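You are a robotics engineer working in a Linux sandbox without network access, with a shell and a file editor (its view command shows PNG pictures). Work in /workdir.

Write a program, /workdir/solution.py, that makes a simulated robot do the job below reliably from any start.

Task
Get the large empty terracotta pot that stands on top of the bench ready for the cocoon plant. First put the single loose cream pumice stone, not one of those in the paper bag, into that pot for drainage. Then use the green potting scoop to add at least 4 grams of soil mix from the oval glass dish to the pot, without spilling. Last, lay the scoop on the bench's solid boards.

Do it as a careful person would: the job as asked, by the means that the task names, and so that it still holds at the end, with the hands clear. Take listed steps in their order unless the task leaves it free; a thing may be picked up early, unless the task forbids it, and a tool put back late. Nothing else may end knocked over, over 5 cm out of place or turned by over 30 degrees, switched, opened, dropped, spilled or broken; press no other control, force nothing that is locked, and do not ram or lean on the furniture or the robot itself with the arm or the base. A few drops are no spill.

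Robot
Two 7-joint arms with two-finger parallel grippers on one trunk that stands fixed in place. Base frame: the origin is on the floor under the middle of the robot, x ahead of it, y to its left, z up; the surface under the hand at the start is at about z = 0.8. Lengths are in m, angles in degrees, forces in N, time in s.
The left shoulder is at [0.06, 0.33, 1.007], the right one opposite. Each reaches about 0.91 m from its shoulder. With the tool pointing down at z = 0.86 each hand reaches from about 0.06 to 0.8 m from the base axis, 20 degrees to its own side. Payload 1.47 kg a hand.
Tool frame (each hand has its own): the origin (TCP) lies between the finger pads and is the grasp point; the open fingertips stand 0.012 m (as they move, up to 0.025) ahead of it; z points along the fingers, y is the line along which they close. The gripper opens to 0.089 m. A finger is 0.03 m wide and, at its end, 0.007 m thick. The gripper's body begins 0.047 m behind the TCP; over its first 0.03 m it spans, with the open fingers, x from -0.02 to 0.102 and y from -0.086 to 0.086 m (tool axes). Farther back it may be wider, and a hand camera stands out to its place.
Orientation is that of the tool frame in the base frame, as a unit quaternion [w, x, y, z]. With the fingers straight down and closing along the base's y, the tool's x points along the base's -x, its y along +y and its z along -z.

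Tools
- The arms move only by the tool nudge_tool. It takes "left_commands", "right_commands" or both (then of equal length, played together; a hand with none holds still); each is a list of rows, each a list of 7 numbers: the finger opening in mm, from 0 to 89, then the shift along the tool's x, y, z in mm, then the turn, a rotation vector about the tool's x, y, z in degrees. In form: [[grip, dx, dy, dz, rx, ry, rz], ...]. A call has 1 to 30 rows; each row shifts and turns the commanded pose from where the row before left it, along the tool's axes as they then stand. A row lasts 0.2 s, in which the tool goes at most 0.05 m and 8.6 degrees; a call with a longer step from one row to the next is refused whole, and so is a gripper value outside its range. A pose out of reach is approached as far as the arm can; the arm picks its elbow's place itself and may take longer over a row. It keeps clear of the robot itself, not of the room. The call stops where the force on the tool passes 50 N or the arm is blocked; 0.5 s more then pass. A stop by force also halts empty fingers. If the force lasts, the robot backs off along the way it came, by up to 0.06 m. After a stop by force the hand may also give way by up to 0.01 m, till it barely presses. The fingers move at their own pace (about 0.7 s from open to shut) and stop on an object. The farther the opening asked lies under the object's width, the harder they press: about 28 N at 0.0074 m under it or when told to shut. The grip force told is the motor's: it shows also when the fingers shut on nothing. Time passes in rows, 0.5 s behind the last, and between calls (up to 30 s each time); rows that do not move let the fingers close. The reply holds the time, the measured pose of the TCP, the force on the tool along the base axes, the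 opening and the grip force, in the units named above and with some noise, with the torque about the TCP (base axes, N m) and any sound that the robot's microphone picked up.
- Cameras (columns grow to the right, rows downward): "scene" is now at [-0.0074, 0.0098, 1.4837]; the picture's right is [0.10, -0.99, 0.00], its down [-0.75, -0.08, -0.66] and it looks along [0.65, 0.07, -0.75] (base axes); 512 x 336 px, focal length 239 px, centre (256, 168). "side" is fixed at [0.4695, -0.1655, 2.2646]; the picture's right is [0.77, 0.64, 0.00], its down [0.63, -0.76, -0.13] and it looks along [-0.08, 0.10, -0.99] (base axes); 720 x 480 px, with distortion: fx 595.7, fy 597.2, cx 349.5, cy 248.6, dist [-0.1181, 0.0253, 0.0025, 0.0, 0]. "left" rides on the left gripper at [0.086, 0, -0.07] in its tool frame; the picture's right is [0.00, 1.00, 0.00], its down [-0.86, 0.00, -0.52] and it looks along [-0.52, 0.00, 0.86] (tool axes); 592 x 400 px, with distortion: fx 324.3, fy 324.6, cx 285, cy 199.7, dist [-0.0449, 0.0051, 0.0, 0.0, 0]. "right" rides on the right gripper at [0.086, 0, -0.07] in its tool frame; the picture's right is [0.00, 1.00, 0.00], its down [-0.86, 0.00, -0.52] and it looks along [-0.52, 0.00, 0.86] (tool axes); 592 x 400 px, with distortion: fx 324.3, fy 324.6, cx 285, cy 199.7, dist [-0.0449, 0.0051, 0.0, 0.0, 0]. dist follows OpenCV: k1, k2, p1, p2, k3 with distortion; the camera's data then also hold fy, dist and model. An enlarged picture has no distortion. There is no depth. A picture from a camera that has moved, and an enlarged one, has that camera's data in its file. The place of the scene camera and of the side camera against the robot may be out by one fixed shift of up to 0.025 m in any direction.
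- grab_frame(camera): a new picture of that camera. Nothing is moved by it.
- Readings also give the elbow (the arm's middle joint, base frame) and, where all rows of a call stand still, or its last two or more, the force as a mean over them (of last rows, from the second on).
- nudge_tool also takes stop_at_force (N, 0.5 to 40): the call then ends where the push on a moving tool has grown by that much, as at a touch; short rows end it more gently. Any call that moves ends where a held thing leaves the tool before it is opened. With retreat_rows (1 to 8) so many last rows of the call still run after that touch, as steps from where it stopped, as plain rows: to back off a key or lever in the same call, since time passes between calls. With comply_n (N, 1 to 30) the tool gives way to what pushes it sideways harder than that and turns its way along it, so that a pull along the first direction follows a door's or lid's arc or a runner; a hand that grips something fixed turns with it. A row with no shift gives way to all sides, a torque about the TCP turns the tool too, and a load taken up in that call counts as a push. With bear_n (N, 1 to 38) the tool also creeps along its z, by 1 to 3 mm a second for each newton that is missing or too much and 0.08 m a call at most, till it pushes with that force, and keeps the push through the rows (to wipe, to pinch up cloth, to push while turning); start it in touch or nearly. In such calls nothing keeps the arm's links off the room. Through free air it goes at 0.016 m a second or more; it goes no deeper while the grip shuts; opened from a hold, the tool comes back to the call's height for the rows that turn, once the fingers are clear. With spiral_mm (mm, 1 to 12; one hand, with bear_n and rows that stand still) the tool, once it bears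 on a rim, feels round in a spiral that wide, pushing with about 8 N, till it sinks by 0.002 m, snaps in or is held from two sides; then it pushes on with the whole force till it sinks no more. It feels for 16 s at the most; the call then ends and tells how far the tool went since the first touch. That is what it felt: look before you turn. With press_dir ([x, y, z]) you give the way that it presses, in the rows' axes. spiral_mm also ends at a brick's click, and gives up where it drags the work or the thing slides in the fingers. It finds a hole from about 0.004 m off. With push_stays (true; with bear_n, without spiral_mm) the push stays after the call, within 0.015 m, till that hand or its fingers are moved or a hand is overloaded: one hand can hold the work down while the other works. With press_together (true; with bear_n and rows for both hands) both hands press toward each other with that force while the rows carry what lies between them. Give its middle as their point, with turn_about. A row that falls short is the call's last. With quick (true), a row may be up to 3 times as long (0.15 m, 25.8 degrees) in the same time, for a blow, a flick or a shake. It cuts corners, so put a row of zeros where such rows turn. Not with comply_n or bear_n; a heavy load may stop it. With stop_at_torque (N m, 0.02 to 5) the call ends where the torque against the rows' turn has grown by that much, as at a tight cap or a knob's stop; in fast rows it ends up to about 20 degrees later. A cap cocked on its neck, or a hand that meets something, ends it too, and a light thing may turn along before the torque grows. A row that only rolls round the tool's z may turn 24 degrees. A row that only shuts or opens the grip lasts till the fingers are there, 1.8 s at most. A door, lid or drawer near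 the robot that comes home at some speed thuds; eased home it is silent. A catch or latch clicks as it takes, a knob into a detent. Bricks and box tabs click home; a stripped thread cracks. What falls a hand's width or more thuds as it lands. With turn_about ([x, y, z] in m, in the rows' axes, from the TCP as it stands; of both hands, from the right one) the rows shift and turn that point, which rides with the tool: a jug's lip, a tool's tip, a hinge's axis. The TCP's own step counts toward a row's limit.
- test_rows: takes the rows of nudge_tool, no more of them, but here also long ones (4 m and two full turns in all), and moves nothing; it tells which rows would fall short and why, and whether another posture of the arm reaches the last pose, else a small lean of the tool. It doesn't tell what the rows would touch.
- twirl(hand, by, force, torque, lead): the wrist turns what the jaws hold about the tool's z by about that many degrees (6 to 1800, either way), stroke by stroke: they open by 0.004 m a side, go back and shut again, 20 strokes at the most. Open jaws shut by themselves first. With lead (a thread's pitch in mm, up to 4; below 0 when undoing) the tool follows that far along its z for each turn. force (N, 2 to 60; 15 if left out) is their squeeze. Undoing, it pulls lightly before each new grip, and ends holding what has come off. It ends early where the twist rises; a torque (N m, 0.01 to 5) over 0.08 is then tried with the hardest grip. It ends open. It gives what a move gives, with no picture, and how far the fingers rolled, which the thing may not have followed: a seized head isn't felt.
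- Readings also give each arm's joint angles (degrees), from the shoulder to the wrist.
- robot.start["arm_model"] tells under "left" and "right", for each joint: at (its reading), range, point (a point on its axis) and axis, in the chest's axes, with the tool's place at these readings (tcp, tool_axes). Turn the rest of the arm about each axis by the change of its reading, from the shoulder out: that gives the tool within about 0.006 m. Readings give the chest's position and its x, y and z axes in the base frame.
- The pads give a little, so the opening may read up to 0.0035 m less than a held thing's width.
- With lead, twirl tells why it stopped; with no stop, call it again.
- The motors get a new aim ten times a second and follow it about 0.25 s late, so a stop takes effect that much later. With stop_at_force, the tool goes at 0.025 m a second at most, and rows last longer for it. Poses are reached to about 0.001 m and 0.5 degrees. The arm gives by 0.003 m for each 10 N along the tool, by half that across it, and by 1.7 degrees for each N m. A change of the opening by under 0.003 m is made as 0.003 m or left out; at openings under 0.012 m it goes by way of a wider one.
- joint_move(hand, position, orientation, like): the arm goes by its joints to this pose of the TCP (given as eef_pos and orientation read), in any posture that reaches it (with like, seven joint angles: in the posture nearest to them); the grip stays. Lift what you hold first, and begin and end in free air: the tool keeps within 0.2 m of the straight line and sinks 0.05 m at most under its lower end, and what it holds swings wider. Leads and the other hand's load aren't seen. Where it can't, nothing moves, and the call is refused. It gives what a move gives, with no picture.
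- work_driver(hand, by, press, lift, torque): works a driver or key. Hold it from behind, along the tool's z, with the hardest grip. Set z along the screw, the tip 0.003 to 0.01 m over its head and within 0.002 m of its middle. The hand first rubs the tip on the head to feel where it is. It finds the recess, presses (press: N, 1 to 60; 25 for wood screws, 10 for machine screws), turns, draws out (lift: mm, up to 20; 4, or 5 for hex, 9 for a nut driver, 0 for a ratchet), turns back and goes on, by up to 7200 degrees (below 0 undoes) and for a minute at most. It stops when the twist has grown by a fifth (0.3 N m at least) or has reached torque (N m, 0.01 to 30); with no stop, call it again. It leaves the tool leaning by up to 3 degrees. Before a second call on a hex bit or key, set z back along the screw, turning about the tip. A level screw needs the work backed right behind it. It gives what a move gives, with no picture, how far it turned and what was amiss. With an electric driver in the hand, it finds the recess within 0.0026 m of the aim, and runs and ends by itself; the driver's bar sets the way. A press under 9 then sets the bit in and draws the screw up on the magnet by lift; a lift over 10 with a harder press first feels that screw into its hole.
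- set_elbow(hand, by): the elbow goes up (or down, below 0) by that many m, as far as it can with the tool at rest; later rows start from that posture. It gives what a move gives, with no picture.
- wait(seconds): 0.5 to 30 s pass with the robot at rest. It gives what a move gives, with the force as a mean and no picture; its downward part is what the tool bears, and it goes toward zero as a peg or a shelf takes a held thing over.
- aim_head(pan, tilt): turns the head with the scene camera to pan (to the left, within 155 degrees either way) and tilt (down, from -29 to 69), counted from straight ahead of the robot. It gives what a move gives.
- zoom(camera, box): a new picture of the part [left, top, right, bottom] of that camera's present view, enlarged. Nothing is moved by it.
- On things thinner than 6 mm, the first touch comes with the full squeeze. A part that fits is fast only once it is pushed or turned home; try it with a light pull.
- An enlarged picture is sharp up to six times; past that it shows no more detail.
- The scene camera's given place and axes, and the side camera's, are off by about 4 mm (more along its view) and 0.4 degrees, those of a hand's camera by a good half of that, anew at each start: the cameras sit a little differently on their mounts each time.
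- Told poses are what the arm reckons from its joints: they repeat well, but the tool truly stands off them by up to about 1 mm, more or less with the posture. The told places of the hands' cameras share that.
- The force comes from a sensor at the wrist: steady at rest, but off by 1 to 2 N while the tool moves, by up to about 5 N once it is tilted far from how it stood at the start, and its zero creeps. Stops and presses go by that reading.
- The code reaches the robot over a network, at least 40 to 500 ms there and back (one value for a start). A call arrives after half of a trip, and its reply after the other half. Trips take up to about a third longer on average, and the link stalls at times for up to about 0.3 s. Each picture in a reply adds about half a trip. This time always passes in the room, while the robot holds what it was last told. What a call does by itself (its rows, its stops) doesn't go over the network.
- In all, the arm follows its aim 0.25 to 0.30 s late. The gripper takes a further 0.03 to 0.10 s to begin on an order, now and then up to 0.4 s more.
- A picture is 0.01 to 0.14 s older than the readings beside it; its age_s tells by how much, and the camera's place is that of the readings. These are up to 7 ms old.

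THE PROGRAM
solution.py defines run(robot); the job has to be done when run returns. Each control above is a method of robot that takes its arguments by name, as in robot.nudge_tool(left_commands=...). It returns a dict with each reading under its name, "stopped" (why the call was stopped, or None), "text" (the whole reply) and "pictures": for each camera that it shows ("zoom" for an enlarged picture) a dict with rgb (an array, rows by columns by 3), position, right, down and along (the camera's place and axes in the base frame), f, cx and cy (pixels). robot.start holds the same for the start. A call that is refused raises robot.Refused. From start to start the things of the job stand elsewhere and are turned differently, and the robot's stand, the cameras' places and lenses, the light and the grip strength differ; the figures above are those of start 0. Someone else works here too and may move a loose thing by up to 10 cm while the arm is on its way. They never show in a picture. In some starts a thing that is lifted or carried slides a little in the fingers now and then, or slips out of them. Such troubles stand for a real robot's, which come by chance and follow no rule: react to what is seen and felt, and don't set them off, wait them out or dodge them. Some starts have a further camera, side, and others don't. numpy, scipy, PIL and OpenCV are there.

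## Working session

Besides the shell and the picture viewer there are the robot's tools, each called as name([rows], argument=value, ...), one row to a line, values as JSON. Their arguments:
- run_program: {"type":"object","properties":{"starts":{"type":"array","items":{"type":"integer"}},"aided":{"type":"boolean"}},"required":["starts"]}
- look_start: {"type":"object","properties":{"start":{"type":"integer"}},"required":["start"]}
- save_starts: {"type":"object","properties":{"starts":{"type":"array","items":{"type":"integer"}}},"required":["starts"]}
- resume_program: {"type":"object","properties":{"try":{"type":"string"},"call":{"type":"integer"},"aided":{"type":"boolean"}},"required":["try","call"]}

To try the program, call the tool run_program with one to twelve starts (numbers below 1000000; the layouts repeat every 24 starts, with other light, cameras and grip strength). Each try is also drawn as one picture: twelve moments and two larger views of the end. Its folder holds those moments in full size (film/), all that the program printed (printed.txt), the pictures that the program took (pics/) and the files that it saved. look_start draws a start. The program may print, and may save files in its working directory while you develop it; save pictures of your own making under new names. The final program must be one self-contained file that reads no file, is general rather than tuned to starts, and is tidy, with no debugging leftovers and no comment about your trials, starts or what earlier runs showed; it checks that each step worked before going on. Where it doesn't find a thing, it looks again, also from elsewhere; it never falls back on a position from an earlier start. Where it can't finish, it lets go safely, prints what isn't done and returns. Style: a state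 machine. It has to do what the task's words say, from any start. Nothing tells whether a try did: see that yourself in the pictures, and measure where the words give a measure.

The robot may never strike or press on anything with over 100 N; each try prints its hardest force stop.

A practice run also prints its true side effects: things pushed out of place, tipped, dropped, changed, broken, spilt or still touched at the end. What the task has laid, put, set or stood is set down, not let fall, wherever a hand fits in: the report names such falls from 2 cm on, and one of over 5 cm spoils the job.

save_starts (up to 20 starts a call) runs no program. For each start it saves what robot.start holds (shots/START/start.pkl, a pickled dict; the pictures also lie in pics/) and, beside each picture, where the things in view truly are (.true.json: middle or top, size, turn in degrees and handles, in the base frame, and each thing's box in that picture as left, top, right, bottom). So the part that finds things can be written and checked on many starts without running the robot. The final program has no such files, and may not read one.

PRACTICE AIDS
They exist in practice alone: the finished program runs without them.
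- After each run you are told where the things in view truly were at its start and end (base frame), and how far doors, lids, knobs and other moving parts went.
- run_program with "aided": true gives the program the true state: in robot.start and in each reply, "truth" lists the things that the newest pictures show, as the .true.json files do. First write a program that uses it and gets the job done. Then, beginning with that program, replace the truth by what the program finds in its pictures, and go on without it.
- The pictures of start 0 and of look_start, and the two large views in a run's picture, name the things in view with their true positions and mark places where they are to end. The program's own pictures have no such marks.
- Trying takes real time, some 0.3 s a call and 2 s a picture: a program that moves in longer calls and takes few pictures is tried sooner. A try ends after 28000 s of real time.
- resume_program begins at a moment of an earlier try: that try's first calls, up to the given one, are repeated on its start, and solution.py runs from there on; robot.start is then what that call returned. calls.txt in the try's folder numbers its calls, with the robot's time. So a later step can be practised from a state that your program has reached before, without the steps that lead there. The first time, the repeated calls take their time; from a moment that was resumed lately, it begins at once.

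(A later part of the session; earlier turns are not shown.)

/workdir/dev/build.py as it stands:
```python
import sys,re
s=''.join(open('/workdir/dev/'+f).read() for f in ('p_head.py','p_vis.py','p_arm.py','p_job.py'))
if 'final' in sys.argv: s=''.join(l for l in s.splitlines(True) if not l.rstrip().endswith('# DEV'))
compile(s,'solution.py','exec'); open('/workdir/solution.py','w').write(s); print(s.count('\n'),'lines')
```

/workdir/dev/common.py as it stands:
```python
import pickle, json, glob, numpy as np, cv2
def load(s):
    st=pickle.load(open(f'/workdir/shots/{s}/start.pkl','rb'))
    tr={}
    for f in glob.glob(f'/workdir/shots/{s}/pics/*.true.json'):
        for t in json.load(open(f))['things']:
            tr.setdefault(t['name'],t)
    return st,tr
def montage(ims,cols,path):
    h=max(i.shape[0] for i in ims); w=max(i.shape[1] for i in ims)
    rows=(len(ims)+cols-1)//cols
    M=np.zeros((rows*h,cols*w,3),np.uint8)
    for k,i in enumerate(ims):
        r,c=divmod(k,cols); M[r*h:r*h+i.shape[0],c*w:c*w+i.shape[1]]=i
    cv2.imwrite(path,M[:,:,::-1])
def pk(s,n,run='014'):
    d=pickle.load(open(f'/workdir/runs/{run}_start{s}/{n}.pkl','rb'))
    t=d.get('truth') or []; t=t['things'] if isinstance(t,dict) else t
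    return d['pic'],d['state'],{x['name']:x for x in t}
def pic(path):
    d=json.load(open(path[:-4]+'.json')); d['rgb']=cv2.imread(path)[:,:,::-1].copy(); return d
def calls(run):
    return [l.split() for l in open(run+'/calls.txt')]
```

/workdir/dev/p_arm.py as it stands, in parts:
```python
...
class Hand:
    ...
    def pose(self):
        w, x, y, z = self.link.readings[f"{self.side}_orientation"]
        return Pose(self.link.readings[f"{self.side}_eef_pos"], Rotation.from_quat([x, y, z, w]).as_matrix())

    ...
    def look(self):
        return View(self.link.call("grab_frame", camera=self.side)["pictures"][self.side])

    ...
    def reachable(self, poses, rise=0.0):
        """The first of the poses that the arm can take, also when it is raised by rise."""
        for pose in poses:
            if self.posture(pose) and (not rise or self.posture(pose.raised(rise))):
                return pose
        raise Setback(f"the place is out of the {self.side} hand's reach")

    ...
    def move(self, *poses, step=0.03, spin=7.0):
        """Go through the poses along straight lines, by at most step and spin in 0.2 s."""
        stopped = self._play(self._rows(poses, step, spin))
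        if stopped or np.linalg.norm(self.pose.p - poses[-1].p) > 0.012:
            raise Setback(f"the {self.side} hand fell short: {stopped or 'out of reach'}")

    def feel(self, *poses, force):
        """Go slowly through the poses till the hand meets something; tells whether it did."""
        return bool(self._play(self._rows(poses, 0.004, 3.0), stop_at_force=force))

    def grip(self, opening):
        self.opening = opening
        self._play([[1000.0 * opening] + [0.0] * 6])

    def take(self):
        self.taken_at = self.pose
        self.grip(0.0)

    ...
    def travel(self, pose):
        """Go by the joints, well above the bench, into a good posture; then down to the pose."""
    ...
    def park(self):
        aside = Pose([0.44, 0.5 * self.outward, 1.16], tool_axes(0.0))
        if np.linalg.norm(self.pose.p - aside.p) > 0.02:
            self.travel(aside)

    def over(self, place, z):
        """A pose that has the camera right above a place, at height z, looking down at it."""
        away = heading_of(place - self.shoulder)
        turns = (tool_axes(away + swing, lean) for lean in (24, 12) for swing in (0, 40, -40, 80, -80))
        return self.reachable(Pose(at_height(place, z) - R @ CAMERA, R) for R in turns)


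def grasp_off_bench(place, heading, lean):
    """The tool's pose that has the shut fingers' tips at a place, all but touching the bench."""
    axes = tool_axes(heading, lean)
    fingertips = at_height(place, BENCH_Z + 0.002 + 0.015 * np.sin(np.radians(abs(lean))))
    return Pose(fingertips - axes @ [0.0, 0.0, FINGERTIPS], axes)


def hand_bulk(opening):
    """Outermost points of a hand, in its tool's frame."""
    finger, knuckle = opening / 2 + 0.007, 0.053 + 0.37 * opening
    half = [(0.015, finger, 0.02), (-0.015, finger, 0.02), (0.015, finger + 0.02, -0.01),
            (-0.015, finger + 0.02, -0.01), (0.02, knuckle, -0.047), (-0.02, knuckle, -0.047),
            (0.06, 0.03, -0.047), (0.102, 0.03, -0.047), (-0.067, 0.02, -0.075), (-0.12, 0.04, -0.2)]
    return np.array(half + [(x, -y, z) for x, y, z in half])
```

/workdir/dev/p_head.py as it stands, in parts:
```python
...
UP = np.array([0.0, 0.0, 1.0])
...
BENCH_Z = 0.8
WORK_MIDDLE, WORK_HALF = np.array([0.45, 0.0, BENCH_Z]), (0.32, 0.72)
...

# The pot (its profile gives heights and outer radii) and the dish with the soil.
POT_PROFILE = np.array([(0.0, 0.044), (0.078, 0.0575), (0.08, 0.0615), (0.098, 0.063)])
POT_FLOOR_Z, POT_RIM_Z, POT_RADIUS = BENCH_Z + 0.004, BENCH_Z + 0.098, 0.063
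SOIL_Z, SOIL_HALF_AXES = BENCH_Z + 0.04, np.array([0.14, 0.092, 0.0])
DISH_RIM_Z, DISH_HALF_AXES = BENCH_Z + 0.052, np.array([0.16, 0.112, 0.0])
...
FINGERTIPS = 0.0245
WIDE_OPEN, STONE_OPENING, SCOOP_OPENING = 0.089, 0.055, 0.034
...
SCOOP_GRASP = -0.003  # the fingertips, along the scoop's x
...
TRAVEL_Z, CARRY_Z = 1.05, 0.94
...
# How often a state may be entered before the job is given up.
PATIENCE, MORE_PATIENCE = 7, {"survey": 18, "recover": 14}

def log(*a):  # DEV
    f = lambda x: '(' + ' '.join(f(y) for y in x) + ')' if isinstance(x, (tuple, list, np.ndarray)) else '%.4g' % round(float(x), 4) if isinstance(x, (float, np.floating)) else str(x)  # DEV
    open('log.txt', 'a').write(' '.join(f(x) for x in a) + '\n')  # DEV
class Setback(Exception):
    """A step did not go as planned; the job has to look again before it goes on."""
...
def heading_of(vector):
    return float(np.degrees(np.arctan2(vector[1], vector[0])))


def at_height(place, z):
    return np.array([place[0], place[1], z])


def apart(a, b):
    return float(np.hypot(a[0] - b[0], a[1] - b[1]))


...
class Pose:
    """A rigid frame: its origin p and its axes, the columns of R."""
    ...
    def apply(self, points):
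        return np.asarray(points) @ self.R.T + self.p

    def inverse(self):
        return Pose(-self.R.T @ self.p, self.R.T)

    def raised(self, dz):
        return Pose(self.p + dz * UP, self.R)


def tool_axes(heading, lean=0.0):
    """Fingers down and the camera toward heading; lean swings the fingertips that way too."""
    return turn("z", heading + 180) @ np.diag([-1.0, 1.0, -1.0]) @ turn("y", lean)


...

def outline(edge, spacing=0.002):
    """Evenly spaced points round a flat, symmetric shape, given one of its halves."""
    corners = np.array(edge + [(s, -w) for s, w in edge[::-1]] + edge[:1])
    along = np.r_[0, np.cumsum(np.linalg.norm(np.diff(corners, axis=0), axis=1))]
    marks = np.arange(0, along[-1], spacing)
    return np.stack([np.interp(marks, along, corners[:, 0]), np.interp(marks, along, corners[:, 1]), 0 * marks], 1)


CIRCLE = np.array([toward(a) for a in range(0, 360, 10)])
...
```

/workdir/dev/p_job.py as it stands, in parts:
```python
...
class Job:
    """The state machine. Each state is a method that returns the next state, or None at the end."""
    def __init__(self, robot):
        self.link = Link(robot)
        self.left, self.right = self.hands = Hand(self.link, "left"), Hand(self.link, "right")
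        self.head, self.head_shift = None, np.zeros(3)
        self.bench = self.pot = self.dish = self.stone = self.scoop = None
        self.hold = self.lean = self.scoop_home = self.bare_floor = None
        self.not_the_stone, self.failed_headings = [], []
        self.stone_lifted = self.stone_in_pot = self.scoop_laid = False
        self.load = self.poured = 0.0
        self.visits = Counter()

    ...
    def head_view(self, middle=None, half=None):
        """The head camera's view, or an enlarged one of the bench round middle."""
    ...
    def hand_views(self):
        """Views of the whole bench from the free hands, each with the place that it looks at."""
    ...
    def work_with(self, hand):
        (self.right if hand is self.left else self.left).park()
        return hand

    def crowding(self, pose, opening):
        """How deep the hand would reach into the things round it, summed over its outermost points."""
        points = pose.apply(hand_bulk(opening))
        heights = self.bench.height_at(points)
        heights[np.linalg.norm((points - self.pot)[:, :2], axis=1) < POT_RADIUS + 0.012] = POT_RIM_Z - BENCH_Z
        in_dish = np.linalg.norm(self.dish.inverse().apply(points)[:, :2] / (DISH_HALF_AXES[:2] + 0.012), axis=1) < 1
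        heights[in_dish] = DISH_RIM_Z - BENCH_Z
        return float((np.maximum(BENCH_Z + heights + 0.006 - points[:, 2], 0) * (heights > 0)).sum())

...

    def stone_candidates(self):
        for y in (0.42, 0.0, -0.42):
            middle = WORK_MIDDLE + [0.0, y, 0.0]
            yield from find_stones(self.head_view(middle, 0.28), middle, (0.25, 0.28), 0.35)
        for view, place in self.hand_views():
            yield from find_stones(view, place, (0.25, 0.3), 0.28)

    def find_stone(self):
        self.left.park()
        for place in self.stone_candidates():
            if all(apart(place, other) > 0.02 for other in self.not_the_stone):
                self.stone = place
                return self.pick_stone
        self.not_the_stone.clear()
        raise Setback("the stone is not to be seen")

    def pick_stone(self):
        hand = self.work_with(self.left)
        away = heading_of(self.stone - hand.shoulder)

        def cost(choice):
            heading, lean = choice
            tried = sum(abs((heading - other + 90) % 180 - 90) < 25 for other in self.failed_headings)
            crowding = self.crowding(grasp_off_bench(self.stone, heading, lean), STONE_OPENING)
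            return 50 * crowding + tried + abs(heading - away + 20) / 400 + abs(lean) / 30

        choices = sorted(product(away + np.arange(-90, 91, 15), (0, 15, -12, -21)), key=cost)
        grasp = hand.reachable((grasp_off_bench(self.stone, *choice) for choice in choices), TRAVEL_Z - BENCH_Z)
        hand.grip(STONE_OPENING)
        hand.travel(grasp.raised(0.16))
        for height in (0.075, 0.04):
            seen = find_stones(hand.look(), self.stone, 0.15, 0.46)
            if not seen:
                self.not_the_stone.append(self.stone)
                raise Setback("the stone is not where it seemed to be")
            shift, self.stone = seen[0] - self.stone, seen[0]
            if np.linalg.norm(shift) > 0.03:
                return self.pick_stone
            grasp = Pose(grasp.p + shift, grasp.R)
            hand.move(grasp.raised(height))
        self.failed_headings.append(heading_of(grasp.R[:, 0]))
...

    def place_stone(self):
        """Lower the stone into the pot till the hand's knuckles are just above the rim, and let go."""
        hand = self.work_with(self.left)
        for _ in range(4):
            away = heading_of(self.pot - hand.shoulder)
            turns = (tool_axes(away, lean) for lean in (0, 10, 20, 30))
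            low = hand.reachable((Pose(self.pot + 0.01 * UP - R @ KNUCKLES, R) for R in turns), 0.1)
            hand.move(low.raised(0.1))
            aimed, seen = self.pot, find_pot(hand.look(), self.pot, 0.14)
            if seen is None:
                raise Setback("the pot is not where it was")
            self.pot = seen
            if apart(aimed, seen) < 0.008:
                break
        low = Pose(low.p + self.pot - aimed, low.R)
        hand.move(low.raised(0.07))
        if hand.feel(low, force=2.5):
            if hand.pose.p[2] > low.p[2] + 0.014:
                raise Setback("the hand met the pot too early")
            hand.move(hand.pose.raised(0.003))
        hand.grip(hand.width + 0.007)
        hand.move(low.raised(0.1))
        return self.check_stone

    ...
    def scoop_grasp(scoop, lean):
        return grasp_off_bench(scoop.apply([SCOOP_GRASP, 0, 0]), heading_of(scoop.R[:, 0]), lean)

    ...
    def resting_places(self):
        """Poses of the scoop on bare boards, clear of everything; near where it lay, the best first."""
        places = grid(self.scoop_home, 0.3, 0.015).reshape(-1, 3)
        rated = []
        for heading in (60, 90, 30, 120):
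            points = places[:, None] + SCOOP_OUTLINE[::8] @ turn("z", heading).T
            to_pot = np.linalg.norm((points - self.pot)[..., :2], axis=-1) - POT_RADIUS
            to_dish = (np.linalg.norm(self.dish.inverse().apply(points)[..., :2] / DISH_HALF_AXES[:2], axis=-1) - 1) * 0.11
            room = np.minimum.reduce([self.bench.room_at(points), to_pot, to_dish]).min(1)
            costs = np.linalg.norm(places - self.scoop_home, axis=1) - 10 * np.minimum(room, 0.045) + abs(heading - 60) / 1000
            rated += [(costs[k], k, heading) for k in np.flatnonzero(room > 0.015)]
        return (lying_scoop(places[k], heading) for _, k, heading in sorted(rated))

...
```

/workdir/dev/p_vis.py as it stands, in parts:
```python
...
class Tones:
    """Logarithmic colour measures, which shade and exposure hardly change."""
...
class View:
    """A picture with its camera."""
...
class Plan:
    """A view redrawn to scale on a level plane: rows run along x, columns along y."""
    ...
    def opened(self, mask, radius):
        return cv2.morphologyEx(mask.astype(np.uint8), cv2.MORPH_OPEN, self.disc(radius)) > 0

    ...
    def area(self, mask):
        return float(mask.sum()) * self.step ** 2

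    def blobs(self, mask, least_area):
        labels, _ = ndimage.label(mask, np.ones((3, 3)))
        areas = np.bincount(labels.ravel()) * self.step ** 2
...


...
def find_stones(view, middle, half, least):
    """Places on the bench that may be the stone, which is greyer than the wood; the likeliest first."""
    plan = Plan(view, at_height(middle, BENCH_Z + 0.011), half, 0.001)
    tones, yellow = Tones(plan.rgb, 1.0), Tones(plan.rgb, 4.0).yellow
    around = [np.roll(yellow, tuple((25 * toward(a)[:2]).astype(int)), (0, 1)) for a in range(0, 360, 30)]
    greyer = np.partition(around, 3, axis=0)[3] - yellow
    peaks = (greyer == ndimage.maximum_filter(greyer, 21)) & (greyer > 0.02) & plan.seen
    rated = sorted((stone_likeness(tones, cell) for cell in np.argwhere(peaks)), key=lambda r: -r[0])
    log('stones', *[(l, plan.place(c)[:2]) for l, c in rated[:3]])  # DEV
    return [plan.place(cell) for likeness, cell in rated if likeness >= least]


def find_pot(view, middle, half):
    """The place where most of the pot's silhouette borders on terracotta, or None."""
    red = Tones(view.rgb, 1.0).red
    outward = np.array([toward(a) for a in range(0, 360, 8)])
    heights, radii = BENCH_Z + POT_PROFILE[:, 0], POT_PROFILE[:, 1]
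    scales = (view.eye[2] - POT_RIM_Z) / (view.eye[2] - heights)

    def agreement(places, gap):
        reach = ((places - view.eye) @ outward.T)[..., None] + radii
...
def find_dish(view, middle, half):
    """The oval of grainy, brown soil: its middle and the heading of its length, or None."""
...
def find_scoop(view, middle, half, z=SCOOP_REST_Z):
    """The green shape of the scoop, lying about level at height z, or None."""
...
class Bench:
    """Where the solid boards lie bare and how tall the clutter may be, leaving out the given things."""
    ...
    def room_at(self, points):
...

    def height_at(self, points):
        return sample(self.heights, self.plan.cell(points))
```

View /tmp/m.png

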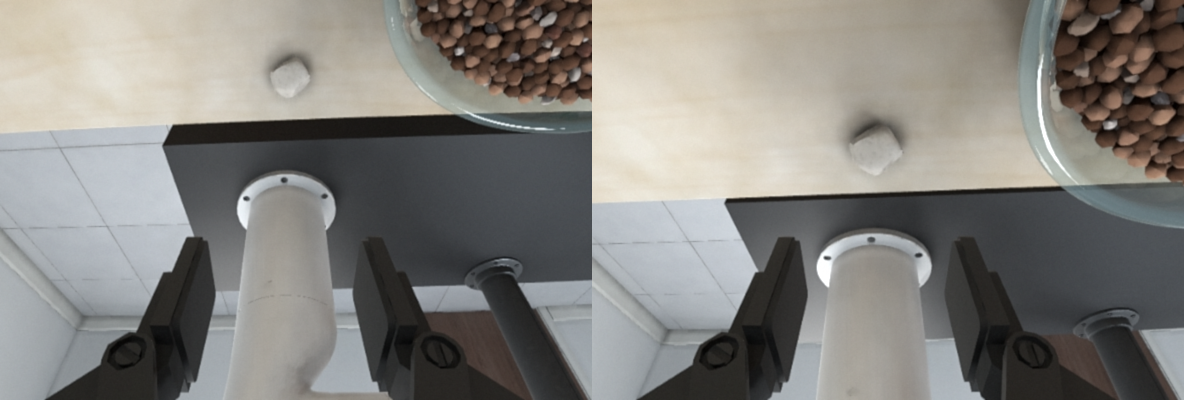

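```bash
cd /workdir/dev; python - <<'E'
v=open('p_vis.py').read()
v=v.replace('''def find_pot(''','''def find_stones_on_soil(view, dish):
    """Places in the dish where a pale patch lies that is far larger than a grain; the largest first."""
    plan = Plan(view, at_height(dish.p, SOIL_Z + STONE_MIDDLE), DISH_HALF_AXES[0], 0.001)
    tones = Tones(plan.rgb, 1.0)
    soil = (oval_radius(dish, plan.points, SOIL_HALF_AXES) < 1) & plan.seen
    if not soil.any():
        return []
    pale = (tones.red < 0.6 * np.median(tones.red[soil])) & (tones.light > np.median(tones.light[soil]) + 0.2)
    patches = plan.blobs(plan.opened(pale & soil, 0.008), 3e-4)
    log('on soil', *[(1e4 * plan.area(p), plan.points[p].mean(0)) for p in patches])  # DEV
    return [plan.points[patch].mean(0) for patch in sorted(patches, key=np.sum, reverse=True)
            if plan.area(patch) < 9e-4]


def find_pot(''').replace("at_height(middle, BENCH_Z + 0.011)","at_height(middle, BENCH_Z + STONE_MIDDLE)")
open('p_vis.py','w').write(v)
h=open('p_head.py').read()
h=h.replace('''# The pot (its profile gives heights and outer radii) and the dish with the soil.
''','''# The stone, the pot (its profile gives heights and outer radii) and the dish with the soil.
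STONE_MIDDLE = 0.011  # over what it lies on
''')
h=h.replace('''def outline(''','''def oval_radius(frame, points, half_axes):
    """How far out the points lie in a level oval round the frame's origin: 1 at its edge."""
    return np.linalg.norm(frame.inverse().apply(points)[..., :2] / half_axes[:2], axis=-1)


def outline(''')
open('p_head.py','w').write(h)
a=open('p_arm.py').read()
old=a[a.index('def grasp_off_bench'):a.index('def hand_bulk')]
a=a.replace(old,'''def grasp_from_above(place, heading, lean):
    """The tool's pose that has the shut fingers' tips all but touching a place on a level surface."""
    axes = tool_axes(heading, lean)
    fingertips = place + (0.002 + 0.015 * np.sin(np.radians(abs(lean)))) * UP
    return Pose(fingertips - axes @ [0.0, 0.0, FINGERTIPS], axes)


''')
open('p_arm.py','w').write(a)
j=open('p_job.py').read()
j=j.replace("grasp_off_bench(scoop.apply([SCOOP_GRASP, 0, 0]),","grasp_from_above(at_height(scoop.apply([SCOOP_GRASP, 0, 0]), BENCH_Z),")
j=j.replace('''        in_dish = np.linalg.norm(self.dish.inverse().apply(points)[:, :2] / (DISH_HALF_AXES[:2] + 0.012), axis=1) < 1
        heights[in_dish] =''','''        heights[oval_radius(self.dish, points, DISH_HALF_AXES + 0.012) < 1] =''')
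j=j.replace("(np.linalg.norm(self.dish.inverse().apply(points)[..., :2] / DISH_HALF_AXES[:2], axis=-1) - 1) * 0.11","(oval_radius(self.dish, points, DISH_HALF_AXES) - 1) * DISH_HALF_AXES[1]")
old=j[j.index('    def stone_candidates'):j.index('    def place_stone')]
j=j.replace(old,'''    def stone_candidates(self):
        """Places that may be the stone: on the boards, in the dish, and as the hands' cameras see them."""
        for y in (0.42, 0.0, -0.42):
            middle = WORK_MIDDLE + [0.0, y, 0.0]
            places = find_stones(self.head_view(middle, 0.28), middle, (0.25, 0.28), 0.35)
            yield from filter(self.bench.surrounds, places)
        self.left.travel(self.left.over(self.dish.p, 1.15))
        yield from find_stones_on_soil(self.left.look(), self.dish)
        for view, place in self.hand_views():
            yield from filter(self.bench.surrounds, find_stones(view, place, (0.25, 0.3), 0.25))

    def find_stone(self):
        self.left.park()
        for place in self.stone_candidates():
            if all(apart(place, other) > 0.02 for other in self.tried_places):
                self.stone = place
                self.tried_places.append(place)
                return self.pick_stone
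        self.tried_places.clear()
        raise Setback("the stone is not to be seen")

    def stone_grasp(self):
        """A grasp with room round the hand, from a side that has not been tried yet."""
        under, away = self.stone - STONE_MIDDLE * UP, heading_of(self.stone - self.left.shoulder)

        def cost(choice):
            heading, lean = choice
            tried = sum(abs((heading - other + 90) % 180 - 90) < 25 for other in self.tried_headings)
            crowding = self.crowding(grasp_from_above(under, heading, lean), STONE_OPENING)
            return 50 * crowding + tried + abs(heading - away + 20) / 400 + abs(lean) / 30

        choices = sorted(product(away + np.arange(-90, 91, 15), (0, 15, -12, -21)), key=cost)
        return self.left.reachable((grasp_from_above(under, *choice) for choice in choices), TRAVEL_Z - BENCH_Z)

    def pick_stone(self):
        hand = self.work_with(self.left)
        grasp = self.stone_grasp()
        self.tried_headings.append(heading_of(grasp.R[:, 0]))
        hand.grip(STONE_OPENING)
        hand.travel(grasp.raised(0.16))
        for least, height in ((0.46, 0.075), (0.28, 0.04)):
            view, on_soil = hand.look(), self.stone[2] > SOIL_Z
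            seen = find_stones_on_soil(view, self.dish) if on_soil else find_stones(view, self.stone, 0.15, least)
            if not seen:
                raise Setback("the stone is not where it seemed to be")
            self.tried_places.clear()
            shift, self.stone = seen[0] - self.stone, seen[0]
            if np.linalg.norm(shift) > 0.03:
                return self.pick_stone
            grasp = Pose(grasp.p + shift, grasp.R)
            hand.move(grasp.raised(height))
        if hand.feel(grasp, force=5) and hand.pose.p[2] > grasp.p[2] + (0.015 if on_soil else 0.005):
            raise Setback("the fingers met something on their way down")
        hand.take()
        if not 0.016 < hand.width < 0.036:
            hand.grip(STONE_OPENING)
            raise Setback("the fingers did not close on the stone")
        self.stone_lifted = True
        hand.move(grasp.raised(0.02), step=0.008)
        hand.move(grasp.raised(0.135))
        return self.place_stone

''')
j=j.replace("self.not_the_stone, self.failed_headings = [], []","self.tried_places, self.tried_headings = [], []")
open('p_job.py','w').write(j)
v=open('p_vis.py').read()
v=v.replace('''    def height_at(self''','''    def surrounds(self, place):
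        return (self.room_at(place + 0.035 * CIRCLE) > 0).mean() > 0.3

    def height_at(self''')
open('p_vis.py','w').write(v)
open('build.py','w').write('''import sys,re
s=''.join(open('/workdir/dev/'+f).read() for f in ('p_head.py','p_vis.py','p_arm.py','p_job.py'))
if 'final' in sys.argv: s=''.join(l for l in s.splitlines(True) if not l.rstrip().endswith('# DEV'))
for a in sys.argv[1:]:
    if a.endswith('.py'): s+='\\n\\n'+open('/workdir/dev/'+a).read()
compile(s,'solution.py','exec'); open('/workdir/solution.py','w').write(s); print(s.count('\\n'),'lines')
''')
E
cat > f_stone.py <<'E'
# fault: the stone falls out over the dish; the job ends once the stone is in the pot
_place = Job.place_stone
def place_stone(self):
    if self.visits['place_stone'] == 1:
        h = self.left; k = int(self.pot[1] * 1000) % 3
        h.move(Pose(at_height(self.dish.p + [0.0, 0.04 * (k - 1), 0], 0.96), h.pose.R))
        h.grip(0.05); h.grip(0.0)
        raise Setback('FAULT')
    return _place(self)
Job.place_stone = place_stone
def pick_scoop(self):
    return None
Job.pick_scoop = pick_scoop
E
python build.py f_stone.py
cat > t23.py <<'E'
import sys,os,glob; sys.path.insert(0,'/workdir'); sys.path.insert(0,'/workdir/dev'); os.chdir('/tmp')
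import solution as S, numpy as np
from common import *
out=[]
for run in sorted(glob.glob('/workdir/runs/01[789]_start*')):
    s=int(run.split('start')[1]); t=np.array(load(s%24)[1]['pumice stone']['centre']) if 'pumice stone' in load(s%24)[1] else None
    if t is None: continue
    v=S.View(pic([f for f in sorted(glob.glob(run+'/pics/*_scene.png'))][2]))
    sh=[l for l in open(run+'/log.txt') if l.startswith('shift')][0]; v.eye+=np.array(sh[7:-2].split(),float)
    pot=S.find_pot(v,S.WORK_MIDDLE,S.WORK_HALF); dish=S.find_dish(v,S.WORK_MIDDLE,S.WORK_HALF); sc=S.find_scoop(v,S.WORK_MIDDLE,S.WORK_HALF)
    things=[np.vstack([S.at_height(pot,.8+z)+r*S.CIRCLE for z,r in S.POT_PROFILE]),np.vstack([dish.apply(S.CIRCLE*S.DISH_HALF_AXES)+dz*S.UP for dz in (-.03,.012)]),sc.apply(S.SCOOP_OUTLINE)]
    b=S.Bench(v,things); out.append('%d:%.2f'%(s,(b.room_at(t+.035*S.CIRCLE)>0).mean()))
print(' '.join(out))
E
python t23.py
```

```text
1138 lines
120:1.00 121:1.00 122:1.00 123:1.00 124:0.94 125:1.00 126:1.00 127:1.00 128:0.69 129:0.94 130:0.67 131:0.94 132:0.86 133:1.00 134:0.64 135:0.97 136:0.89 137:0.58 138:1.00 139:0.86 140:0.83 141:0.78 142:0.72 143:0.89 146:1.00 153:0.94 161:0.58 163:0.83 170:1.00
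```

run_program(starts=[163,164,165])

```text
start 163: the program ran to its end; ended at 133 s after 83 calls; force stops 0; side effects: none; picture: runs/020_start163/film.png
truly, at the start (base frame, m): pumice stone middle [0.259, 0.318, 0.811], turned 108.0 degrees; large terracotta pot middle [0.431, -0.169, 0.849], turned -178.0 degrees; green potting scoop middle [0.414, -0.433, 0.804], turned 106.0 degrees; oval glass dish middle [0.346, 0.112, 0.826], turned 101.0 degrees; potting bench top [0.46, 0.05, 0.8], turned -90.0 degrees; cream glazed pot middle [0.575, -0.335, 0.858], turned -90.0 degrees; shrivelled leaf middle [0.543, -0.182, 0.803], turned -55.0 degrees; cocoon plant leaf middle [0.528, -0.028, 0.805], turned 40.0 degrees; cocoon plant leaf middle [0.572, -0.103, 0.805], turned -140.0 degrees; cocoon plant leaf middle [0.583, 0.041, 0.805], turned -70.0 degrees
truly, at the end (base frame, m): pumice stone middle [0.422, -0.141, 0.816], turned -45.0 degrees; large terracotta pot middle [0.431, -0.169, 0.849], turned -178.0 degrees; green potting scoop middle [0.414, -0.433, 0.804], turned 106.0 degrees; oval glass dish middle [0.346, 0.112, 0.826], turned 101.0 degrees; potting bench top [0.46, 0.05, 0.8], turned -90.0 degrees; lid middle [0.6, 0.605, 0.894], turned -90.0 degrees; pebble cup middle [0.575, -0.495, 0.838], turned -90.0 degrees; fertiliser jar middle [0.6, 0.605, 0.849], turned -90.0 degrees; cream glazed pot middle [0.575, -0.335, 0.858], turned -90.0 degrees; fertiliser saucer middle [0.625, 0.44, 0.809], turned -90.0 degrees; moisture meter middle [0.675, -0.668, 0.813], turned -90.0 degrees; tweezer spoon middle [0.581, 0.285, 0.805], turned 70.0 degrees; pot saucer middle [0.575, -0.71, 0.81], turned -90.0 degrees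; sprung prong of the tweezer spoon middle [0.565, 0.261, 0.805], turned to -0.0 degrees (shut 0.0, open 15.0)
truly, parts that move: sprung prong of the tweezer spoon turns from 0 (shut) to 15 (open) degrees: -0 at the start, -0 to -0 on the way, -0 at the end; tool drawer slides from 0 (shut) to 320 (open) mm: 0 at the start, 0 to 0 on the way, 0 at the end; kitchen scale tare button slides from 0 (shut) to 2 (open) mm: -0 at the start, -0 to -0 on the way, -0 at the end; label drawer slides from 0 (shut) to 320 (open) mm: 0 at the start, 0 to 0 on the way, 0 at the end; cloth drawer slides from 0 (shut) to 320 (open) mm: 0 at the start, 0 to 0 on the way, 0 at the end
place_stone: the left hand lost what it held
pick_stone: the place is out of the left hand's reach

start 164: the program ran to its end; ended at 109 s after 96 calls; force stops 0; side effects: none; picture: runs/020_start164/film.png
truly, at the start (base frame, m): pumice stone middle [0.292, 0.507, 0.811], turned 119.0 degrees; large terracotta pot middle [0.295, -0.152, 0.849], turned 178.0 degrees; green potting scoop middle [0.344, -0.291, 0.804], turned -12.0 degrees; oval glass dish middle [0.39, 0.1, 0.826], turned -90.0 degrees; potting bench top [0.46, 0.05, 0.8], turned -90.0 degrees; cocoon plant leaf middle [0.528, -0.028, 0.805], turned 40.0 degrees; sprung prong of the tweezer spoon middle [0.565, 0.261, 0.805], turned to -0.0 degrees (shut 0.0, open 15.0); cocoon plant leaf middle [0.583, 0.041, 0.805], turned -70.0 degrees; tweezer spoon middle [0.581, 0.285, 0.805], turned 70.0 degrees; shrivelled leaf middle [0.543, -0.182, 0.803], turned -55.0 degrees; cream glazed pot middle [0.575, -0.335, 0.858], turned -90.0 degrees; tool drawer middle [0.416, 0.05, 0.705], slid to 0.0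 (shut 0.0, open 0.32)
truly, at the end (base frame, m): pumice stone middle [0.387, 0.098, 0.844], turned 101.0 degrees; large terracotta pot middle [0.295, -0.152, 0.849], turned 178.0 degrees; green potting scoop middle [0.344, -0.291, 0.804], turned -12.0 degrees; oval glass dish middle [0.39, 0.1, 0.826], turned -90.0 degrees; potting bench top [0.46, 0.05, 0.8], turned -90.0 degrees; lid middle [0.6, 0.605, 0.894], turned -90.0 degrees; pebble cup middle [0.575, -0.495, 0.838], turned -90.0 degrees; fertiliser jar middle [0.6, 0.605, 0.849], turned -90.0 degrees; cream glazed pot middle [0.575, -0.335, 0.858], turned -90.0 degrees; fertiliser saucer middle [0.625, 0.44, 0.809], turned -90.0 degrees; kitchen scale tare button middle [0.509, 0.74, 0.819], slid to -0.0 (shut 0.0, open 0.002); moisture meter middle [0.675, -0.668, 0.813], turned -90.0 degrees; tweezer spoon middle [0.581, 0.285, 0.805], turned 70.0 degrees; pot saucer middle [0.575, -0.71, 0.81], turned -90.0 degrees; sprung prong of the tweezer spoon middle [0.565, 0.261, 0.805], turned to -0.0 degrees (shut 0.0, open 15.0)
truly, parts that move: sprung prong of the tweezer spoon turns from 0 (shut) to 15 (open) degrees: -0 at the start, -0 to -0 on the way, -0 at the end; tool drawer slides from 0 (shut) to 320 (open) mm: 0 at the start, 0 to 0 on the way, 0 at the end; kitchen scale tare button slides from 0 (shut) to 2 (open) mm: -0 at the start, -0 to -0 on the way, -0 at the end; label drawer slides from 0 (shut) to 320 (open) mm: 0 at the start, 0 to 0 on the way, 0 at the end
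place_stone: the left hand lost what it held
pick_stone: the stone is not where it seemed to be
pick_stone: the stone is not where it seemed to be
pick_stone: the stone is not where it seemed to be
Not done: the stone is not in the pot; the pot is not seen to hold 4 g of soil mix; the scoop has not been laid on the boards.

start 165: the program ran to its end; ended at 115 s after 101 calls; force stops 0; side effects: none; picture: runs/020_start165/film.png
truly, at the start (base frame, m): pumice stone middle [0.301, 0.503, 0.811], turned 88.0 degrees; large terracotta pot middle [0.409, -0.197, 0.849], turned 39.0 degrees; green potting scoop middle [0.286, -0.397, 0.804], turned 57.0 degrees; oval glass dish middle [0.353, 0.151, 0.826], turned -93.0 degrees; potting bench top [0.46, 0.05, 0.8], turned -90.0 degrees; shrivelled leaf middle [0.543, -0.182, 0.803], turned -55.0 degrees; cream glazed pot middle [0.575, -0.335, 0.858], turned -90.0 degrees; cocoon plant leaf middle [0.528, -0.028, 0.805], turned 40.0 degrees; cocoon plant leaf middle [0.572, -0.103, 0.805], turned -140.0 degrees
truly, at the end (base frame, m): pumice stone middle [0.349, 0.148, 0.845], turned 80.0 degrees; large terracotta pot middle [0.409, -0.197, 0.849], turned 39.0 degrees; green potting scoop middle [0.286, -0.397, 0.804], turned 57.0 degrees; oval glass dish middle [0.353, 0.151, 0.826], turned -93.0 degrees; potting bench top [0.46, 0.05, 0.8], turned -90.0 degrees; lid middle [0.6, 0.605, 0.894], turned -90.0 degrees; pebble cup middle [0.575, -0.495, 0.838], turned -90.0 degrees; fertiliser jar middle [0.6, 0.605, 0.849], turned -90.0 degrees; cream glazed pot middle [0.575, -0.335, 0.858], turned -90.0 degrees; fertiliser saucer middle [0.625, 0.44, 0.809], turned -90.0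 degrees; moisture meter middle [0.675, -0.668, 0.813], turned -90.0 degrees; tweezer spoon middle [0.581, 0.285, 0.805], turned 70.0 degrees; pot saucer middle [0.575, -0.71, 0.81], turned -90.0 degrees; sprung prong of the tweezer spoon middle [0.565, 0.261, 0.805], turned to -0.0 degrees (shut 0.0, open 15.0)
truly, parts that move: sprung prong of the tweezer spoon turns from 0 (shut) to 15 (open) degrees: -0 at the start, -0 to -0 on the way, -0 at the end; kitchen scale tare button slides from 0 (shut) to 2 (open) mm: -0 at the start, -0 to -0 on the way, -0 at the end; label drawer slides from 0 (shut) to 320 (open) mm: 0 at the start, 0 to 0 on the way, 0 at the end; tool drawer slides from 0 (shut) to 320 (open) mm: 0 at the start, 0 to 0 on the way, 0 at the end
place_stone: the left hand lost what it held
pick_stone: the stone is not where it seemed to be
pick_stone: the stone is not where it seemed to be
pick_stone: the stone is not where it seemed to be
pick_stone: the stone is not where it seemed to be
Not done: the stone is not in the pot; the pot is not seen to hold 4 g of soil mix; the scoop has not been laid on the boards.
```

```bash
cd /workdir/runs; for s in 163 164 165; do echo "## $s"; grep -E "on soil|!!|== pick_st|== find" 020_start$s/log.txt | cut -c1-130 | head -16 | tr '\n' ';'; echo; done; cat > /tmp/t.py <<'E'
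import cv2,numpy as np,glob
ims=[]
for s in (163,164,165):
    fs=[f for f in sorted(glob.glob(f'/workdir/runs/020_start{s}/pics/*_left.png')) if '000_' not in f]
    ims.append(np.hstack([cv2.imread(f)[20:300,130:450] for f in fs[3:7]]))
cv2.imwrite('/tmp/m.png',np.vstack(ims))
E
python /tmp/t.py
```

```text
## 163
== find_stone 14.6;== pick_stone 14.6;!! the left hand lost what it held;== find_stone 61.3;== pick_stone 61.3;!! the place is out of the left hand's reach;== find_stone 69.6;on soil (16.81 (0.2799 0.2155 0.851)) (4.28 (0.3294 0.1098 0.851));== pick_stone 76.2;on soil (39.44 (0.295 0.2142 0.851)) (3.32 (0.3284 0.1118 0.851));on soil (47.74 (0.3092 0.2127 0.851)) (8.05 (0.2814 0.0242 0.851));== pick_stone 83.8;on soil (53.97 (0.3012 0.2106 0.851)) (4.61 (0.3311 0.1119 0.851));== pick_stone 90.1;on soil (15.12 (0.2862 0.0197 0.851)) (32.67 (0.296 0.2175 0.851)) (3.68 (0.3297 0.1112 0.851));on soil (34.69 (0.258 0.1113 0.851)) (19.82 (0.3016 0.0073 0.851)) (36.8 (0.3128 0.2193 0.851)) (3.53 (0.3308 0.1108 0.851));
## 164
== find_stone 13;== pick_stone 13;!! the left hand lost what it held;== find_stone 47.8;on soil (13.68 (0.4079 -0.0257 0.851)) (4.35 (0.3849 0.0986 0.851));== pick_stone 52.1;on soil (10.06 (0.3276 0.1822 0.851)) (5.95 (0.3606 0.2197 0.851)) (4.15 (0.3869 0.0976 0.851));== pick_stone 56.2;on soil;!! the stone is not where it seemed to be;== find_stone 64.8;== pick_stone 64.8;!! the stone is not where it seemed to be;== find_stone 75.3;on soil (4.3 (0.385 0.0986 0.851)) (6.97 (0.4196 -0.0214 0.851));== pick_stone 79.7;
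## 165
== find_stone 11.6;== pick_stone 11.6;!! the left hand lost what it held;== find_stone 47.5;== pick_stone 47.5;!! the stone is not where it seemed to be;== find_stone 58.7;on soil (5.76 (0.3496 0.1515 0.851));== pick_stone 63.2;on soil (15.59 (0.2859 0.2217 0.851)) (6.4 (0.3294 0.276 0.851)) (5.47 (0.3507 0.1511 0.851)) (6.94 (0.3795 0.2841 0.851));== pick_stone 67.3;on soil;!! the stone is not where it seemed to be;== find_stone 76.9;== pick_stone 76.9;!! the stone is not where it seemed to be;
```

View /tmp/m.png

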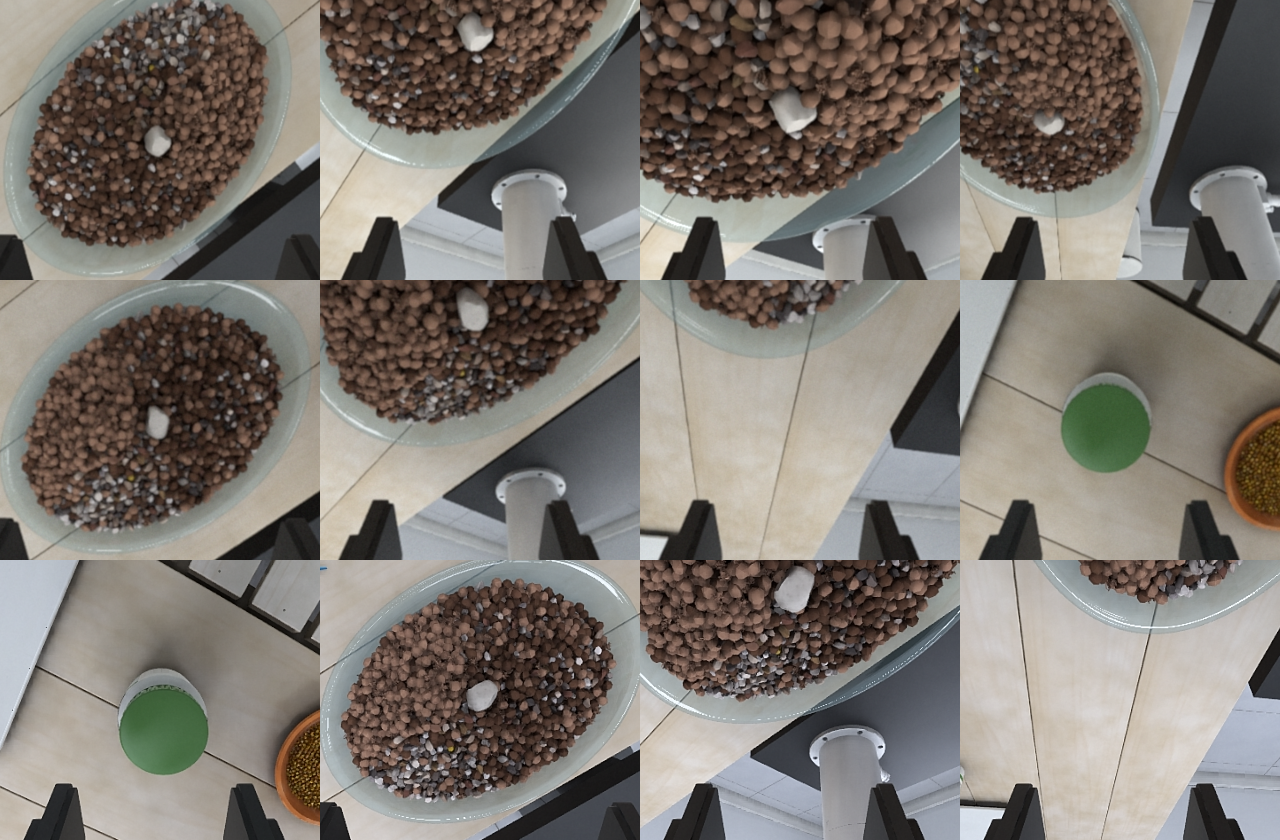

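```bash
cd /workdir/dev; python - <<'E'
v=open('p_vis.py').read()
old=v[v.index('def find_stones_on_soil'):v.index('def find_pot(')]
v=v.replace(old,'''def find_stones_on_soil(view, dish):
    """Places in the dish where the soil surrounds a pale patch that is far larger than a grain."""
    plan = Plan(view, at_height(dish.p, SOIL_Z + STONE_MIDDLE / 2), 0.2, 0.001)
    tones = Tones(plan.rgb, 1.0)
    soil = (oval_radius(dish, plan.points, SOIL_HALF_AXES) < 0.9) & plan.seen
    if not soil.any():
        return []
    pale = (tones.red < 0.6 * np.median(tones.red[soil])) & (tones.light > np.median(tones.light[soil]) + 0.2)
    patches = [patch for patch in plan.blobs(plan.opened(pale & plan.seen, 0.008), 2.5e-4)
               if plan.area(patch) < 9e-4 and soil[patch].mean() > 0.5]
    log('on soil', *[(1e4 * plan.area(p), plan.points[p].mean(0)) for p in patches])  # DEV
    return [plan.points[patch].mean(0) for patch in sorted(patches, key=np.sum, reverse=True)]


''')
open('p_vis.py','w').write(v)
h=open('p_head.py').read().replace('''PATIENCE, MORE_PATIENCE = 7, {"survey": 18, "recover": 14}''','''PATIENCE = 8
MORE_PATIENCE = {"find_stone": 12, "pick_stone": 14, "survey": 24, "recover": 20}''')
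open('p_head.py','w').write(h)
E
python build.py f_stone.py
```

```text
1139 lines
```

run_program(starts=[164,165])

```text
start 164: the program ran to its end; ended at 113 s after 87 calls; force stops 0; side effects: none; picture: runs/021_start164/film.png
truly, at the start (base frame, m): pumice stone middle [0.292, 0.507, 0.811], turned 119.0 degrees; large terracotta pot middle [0.295, -0.152, 0.849], turned 178.0 degrees; green potting scoop middle [0.344, -0.291, 0.804], turned -12.0 degrees; oval glass dish middle [0.39, 0.1, 0.826], turned -90.0 degrees; potting bench top [0.46, 0.05, 0.8], turned -90.0 degrees; cocoon plant leaf middle [0.528, -0.028, 0.805], turned 40.0 degrees; sprung prong of the tweezer spoon middle [0.565, 0.261, 0.805], turned to -0.0 degrees (shut 0.0, open 15.0); cocoon plant leaf middle [0.583, 0.041, 0.805], turned -70.0 degrees; tweezer spoon middle [0.581, 0.285, 0.805], turned 70.0 degrees; shrivelled leaf middle [0.543, -0.182, 0.803], turned -55.0 degrees; cream glazed pot middle [0.575, -0.335, 0.858], turned -90.0 degrees; tool drawer middle [0.416, 0.05, 0.705], slid to 0.0 (shut 0.0, open 0.32)
truly, at the end (base frame, m): pumice stone middle [0.28, -0.172, 0.816], turned -152.0 degrees; large terracotta pot middle [0.295, -0.152, 0.849], turned 178.0 degrees; green potting scoop middle [0.344, -0.291, 0.804], turned -12.0 degrees; oval glass dish middle [0.39, 0.1, 0.826], turned -90.0 degrees; potting bench top [0.46, 0.05, 0.8], turned -90.0 degrees; lid middle [0.6, 0.605, 0.894], turned -90.0 degrees; pebble cup middle [0.575, -0.495, 0.838], turned -90.0 degrees; fertiliser jar middle [0.6, 0.605, 0.849], turned -90.0 degrees; cream glazed pot middle [0.575, -0.335, 0.858], turned -90.0 degrees; fertiliser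 saucer middle [0.625, 0.44, 0.809], turned -90.0 degrees; kitchen scale tare button middle [0.509, 0.74, 0.819], slid to -0.0 (shut 0.0, open 0.002); tweezer spoon middle [0.581, 0.285, 0.805], turned 70.0 degrees; moisture meter middle [0.675, -0.668, 0.813], turned -90.0 degrees; pot saucer middle [0.575, -0.71, 0.81], turned -90.0 degrees; sprung prong of the tweezer spoon middle [0.565, 0.261, 0.805], turned to -0.0 degrees (shut 0.0, open 15.0)
truly, parts that move: sprung prong of the tweezer spoon turns from 0 (shut) to 15 (open) degrees: -0 at the start, -0 to -0 on the way, -0 at the end; tool drawer slides from 0 (shut) to 320 (open) mm: 0 at the start, 0 to 0 on the way, 0 at the end; kitchen scale tare button slides from 0 (shut) to 2 (open) mm: -0 at the start, -0 to -0 on the way, -0 at the end; label drawer slides from 0 (shut) to 320 (open) mm: 0 at the start, 0 to 0 on the way, 0 at the end; cloth drawer slides from 0 (shut) to 320 (open) mm: 0 at the start, 0 to 0 on the way, 0 at the end
place_stone: the left hand lost what it held
pick_stone: the stone is not where it seemed to be
pick_stone: the stone is not where it seemed to be

start 165: the program ran to its end; ended at 86 s after 66 calls; force stops 0; side effects: none; picture: runs/021_start165/film.png
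truly, at the start (base frame, m): pumice stone middle [0.301, 0.503, 0.811], turned 88.0 degrees; large terracotta pot middle [0.409, -0.197, 0.849], turned 39.0 degrees; green potting scoop middle [0.286, -0.397, 0.804], turned 57.0 degrees; oval glass dish middle [0.353, 0.151, 0.826], turned -93.0 degrees; potting bench top [0.46, 0.05, 0.8], turned -90.0 degrees; shrivelled leaf middle [0.543, -0.182, 0.803], turned -55.0 degrees; cream glazed pot middle [0.575, -0.335, 0.858], turned -90.0 degrees; cocoon plant leaf middle [0.528, -0.028, 0.805], turned 40.0 degrees; cocoon plant leaf middle [0.572, -0.103, 0.805], turned -140.0 degrees
truly, at the end (base frame, m): pumice stone middle [0.398, -0.19, 0.818], turned 124.0 degrees; large terracotta pot middle [0.409, -0.197, 0.849], turned 39.0 degrees; green potting scoop middle [0.286, -0.397, 0.804], turned 57.0 degrees; oval glass dish middle [0.353, 0.151, 0.826], turned -93.0 degrees; lid middle [0.6, 0.605, 0.894], turned -90.0 degrees; pebble cup middle [0.575, -0.495, 0.838], turned -90.0 degrees; fertiliser jar middle [0.6, 0.605, 0.849], turned -90.0 degrees; cream glazed pot middle [0.575, -0.335, 0.858], turned -90.0 degrees; fertiliser saucer middle [0.625, 0.44, 0.809], turned -90.0 degrees; moisture meter middle [0.675, -0.668, 0.813], turned -90.0 degrees; tweezer spoon middle [0.581, 0.285, 0.805], turned 70.0 degrees; pot saucer middle [0.575, -0.71, 0.81], turned -90.0 degrees; sprung prong of the tweezer spoon middle [0.565, 0.261, 0.805], turned to -0.0 degrees (shut 0.0, open 15.0)
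truly, parts that move: sprung prong of the tweezer spoon turns from 0 (shut) to 15 (open) degrees: -0 at the start, -0 to -0 on the way, -0 at the end; kitchen scale tare button slides from 0 (shut) to 2 (open) mm: -0 at the start, -0 to -0 on the way, -0 at the end; label drawer slides from 0 (shut) to 320 (open) mm: 0 at the start, 0 to 0 on the way, 0 at the end; tool drawer slides from 0 (shut) to 320 (open) mm: 0 at the start, 0 to 0 on the way, 0 at the end; cloth drawer slides from 0 (shut) to 320 (open) mm: 0 at the start, 0 to 0 on the way, 0 at the end
place_stone: the left hand lost what it held
```

```bash
cd /workdir/runs; grep -E "on soil|!!|== pick_st|== find|^stones" 021_start164/log.txt | cut -c1-100 | sed -n 5,30p; awk '/on soil/{p=1} p' 021_start165/log.txt | grep nudge | sed -n 4,9p | cut -c1-120
```

```text
stones (0.7553 (0.291 0.5096)) (0.1381 (0.1854 0.3907)) (0.0755 (0.2211 0.357))
!! the left hand lost what it held
== find_stone 49.8
stones (0.4075 (0.5796 0.5906)) (0.3329 (0.7061 0.2169)) (0.3039 (0.7065 0.2739))
== pick_stone 49.8
stones (0.263 (0.5939 0.5008)) (0.0866 (0.5022 0.7248)) (0.0733 (0.4751 0.708))
!! the stone is not where it seemed to be
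== find_stone 61.3
stones (0.3048 (0.7091 0.3347)) (0.1854 (0.5841 0.4883)) (0.1609 (0.7062 0.2203))
stones (0.379 (0.7103 0.2188)) (0.202 (0.2963 -0.1814)) (0.1833 (0.4001 0.1834))
== pick_stone 61.3
stones (0.3915 (0.8013 0.356)) (0.2095 (0.6653 0.0998)) (0.1045 (0.7763 0.367))
!! the stone is not where it seemed to be
== find_stone 75
stones (0.3118 (0.7074 0.2193)) (0.1996 (0.3756 0.2491)) (0.1767 (0.4182 0.2079))
stones (0.4055 (0.7094 0.2186)) (0.2017 (0.2965 -0.1815)) (0.1877 (0.4001 0.1834))
stones (0.2056 (0.2962 -0.1805)) (0.1777 (0.595 -0.6637)) (0.131 (0.4278 -0.3105))
on soil (6.32 (0.3868 0.0992 0.8455))
== pick_stone 80.2
on soil (5.56 (0.3855 0.1002 0.8455))
on soil (5.58 (0.3854 0.1005 0.8455))
  nudge t 59.1 left (0.3551 0.1471 0.9059) w 0.0548 F (0 -0.4 0.4) (25 -3 9 129 -4 74 -10) None
  nudge t 61.9 left (0.3553 0.147 0.8645) w 0.0548 F (0 -0.3 0.7) (25 1 9 132 -5 68 -9) None
  nudge t 63.1 left (0.3552 0.147 0.8646) w 0.0288 F (-0.1 -0.2 0.3) (25 1 9 132 -5 68 -9) None
  nudge t 64.3 left (0.3545 0.1476 0.8851) w 0.0288 F (-0.1 -0.3 0.4) (25 -1 9 131 -4 71 -10) None
  nudge t 65.7 left (0.3538 0.1481 0.9996) w 0.0288 F (0 -0.1 0.1) (25 -8 9 118 -3 90 -12) None
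  nudge t 68.8 left (0.4084 -0.1977 0.964) w 0.0288 F (-0.2 0.3 -0.1) (44 35 19 71 -12 76 6) None
```

```bash
cd /workdir/runs; python -c "
import cv2,numpy as np
cv2.imwrite('/tmp/m.png',np.vstack([np.hstack([cv2.imread(f) for f in r]) for r in (('021_start164/bench1.png','018_start136/bench1.png'),('019_start146/bench2.png','019_start161/bench2.png'))]))"
```

```text
(no output)
```

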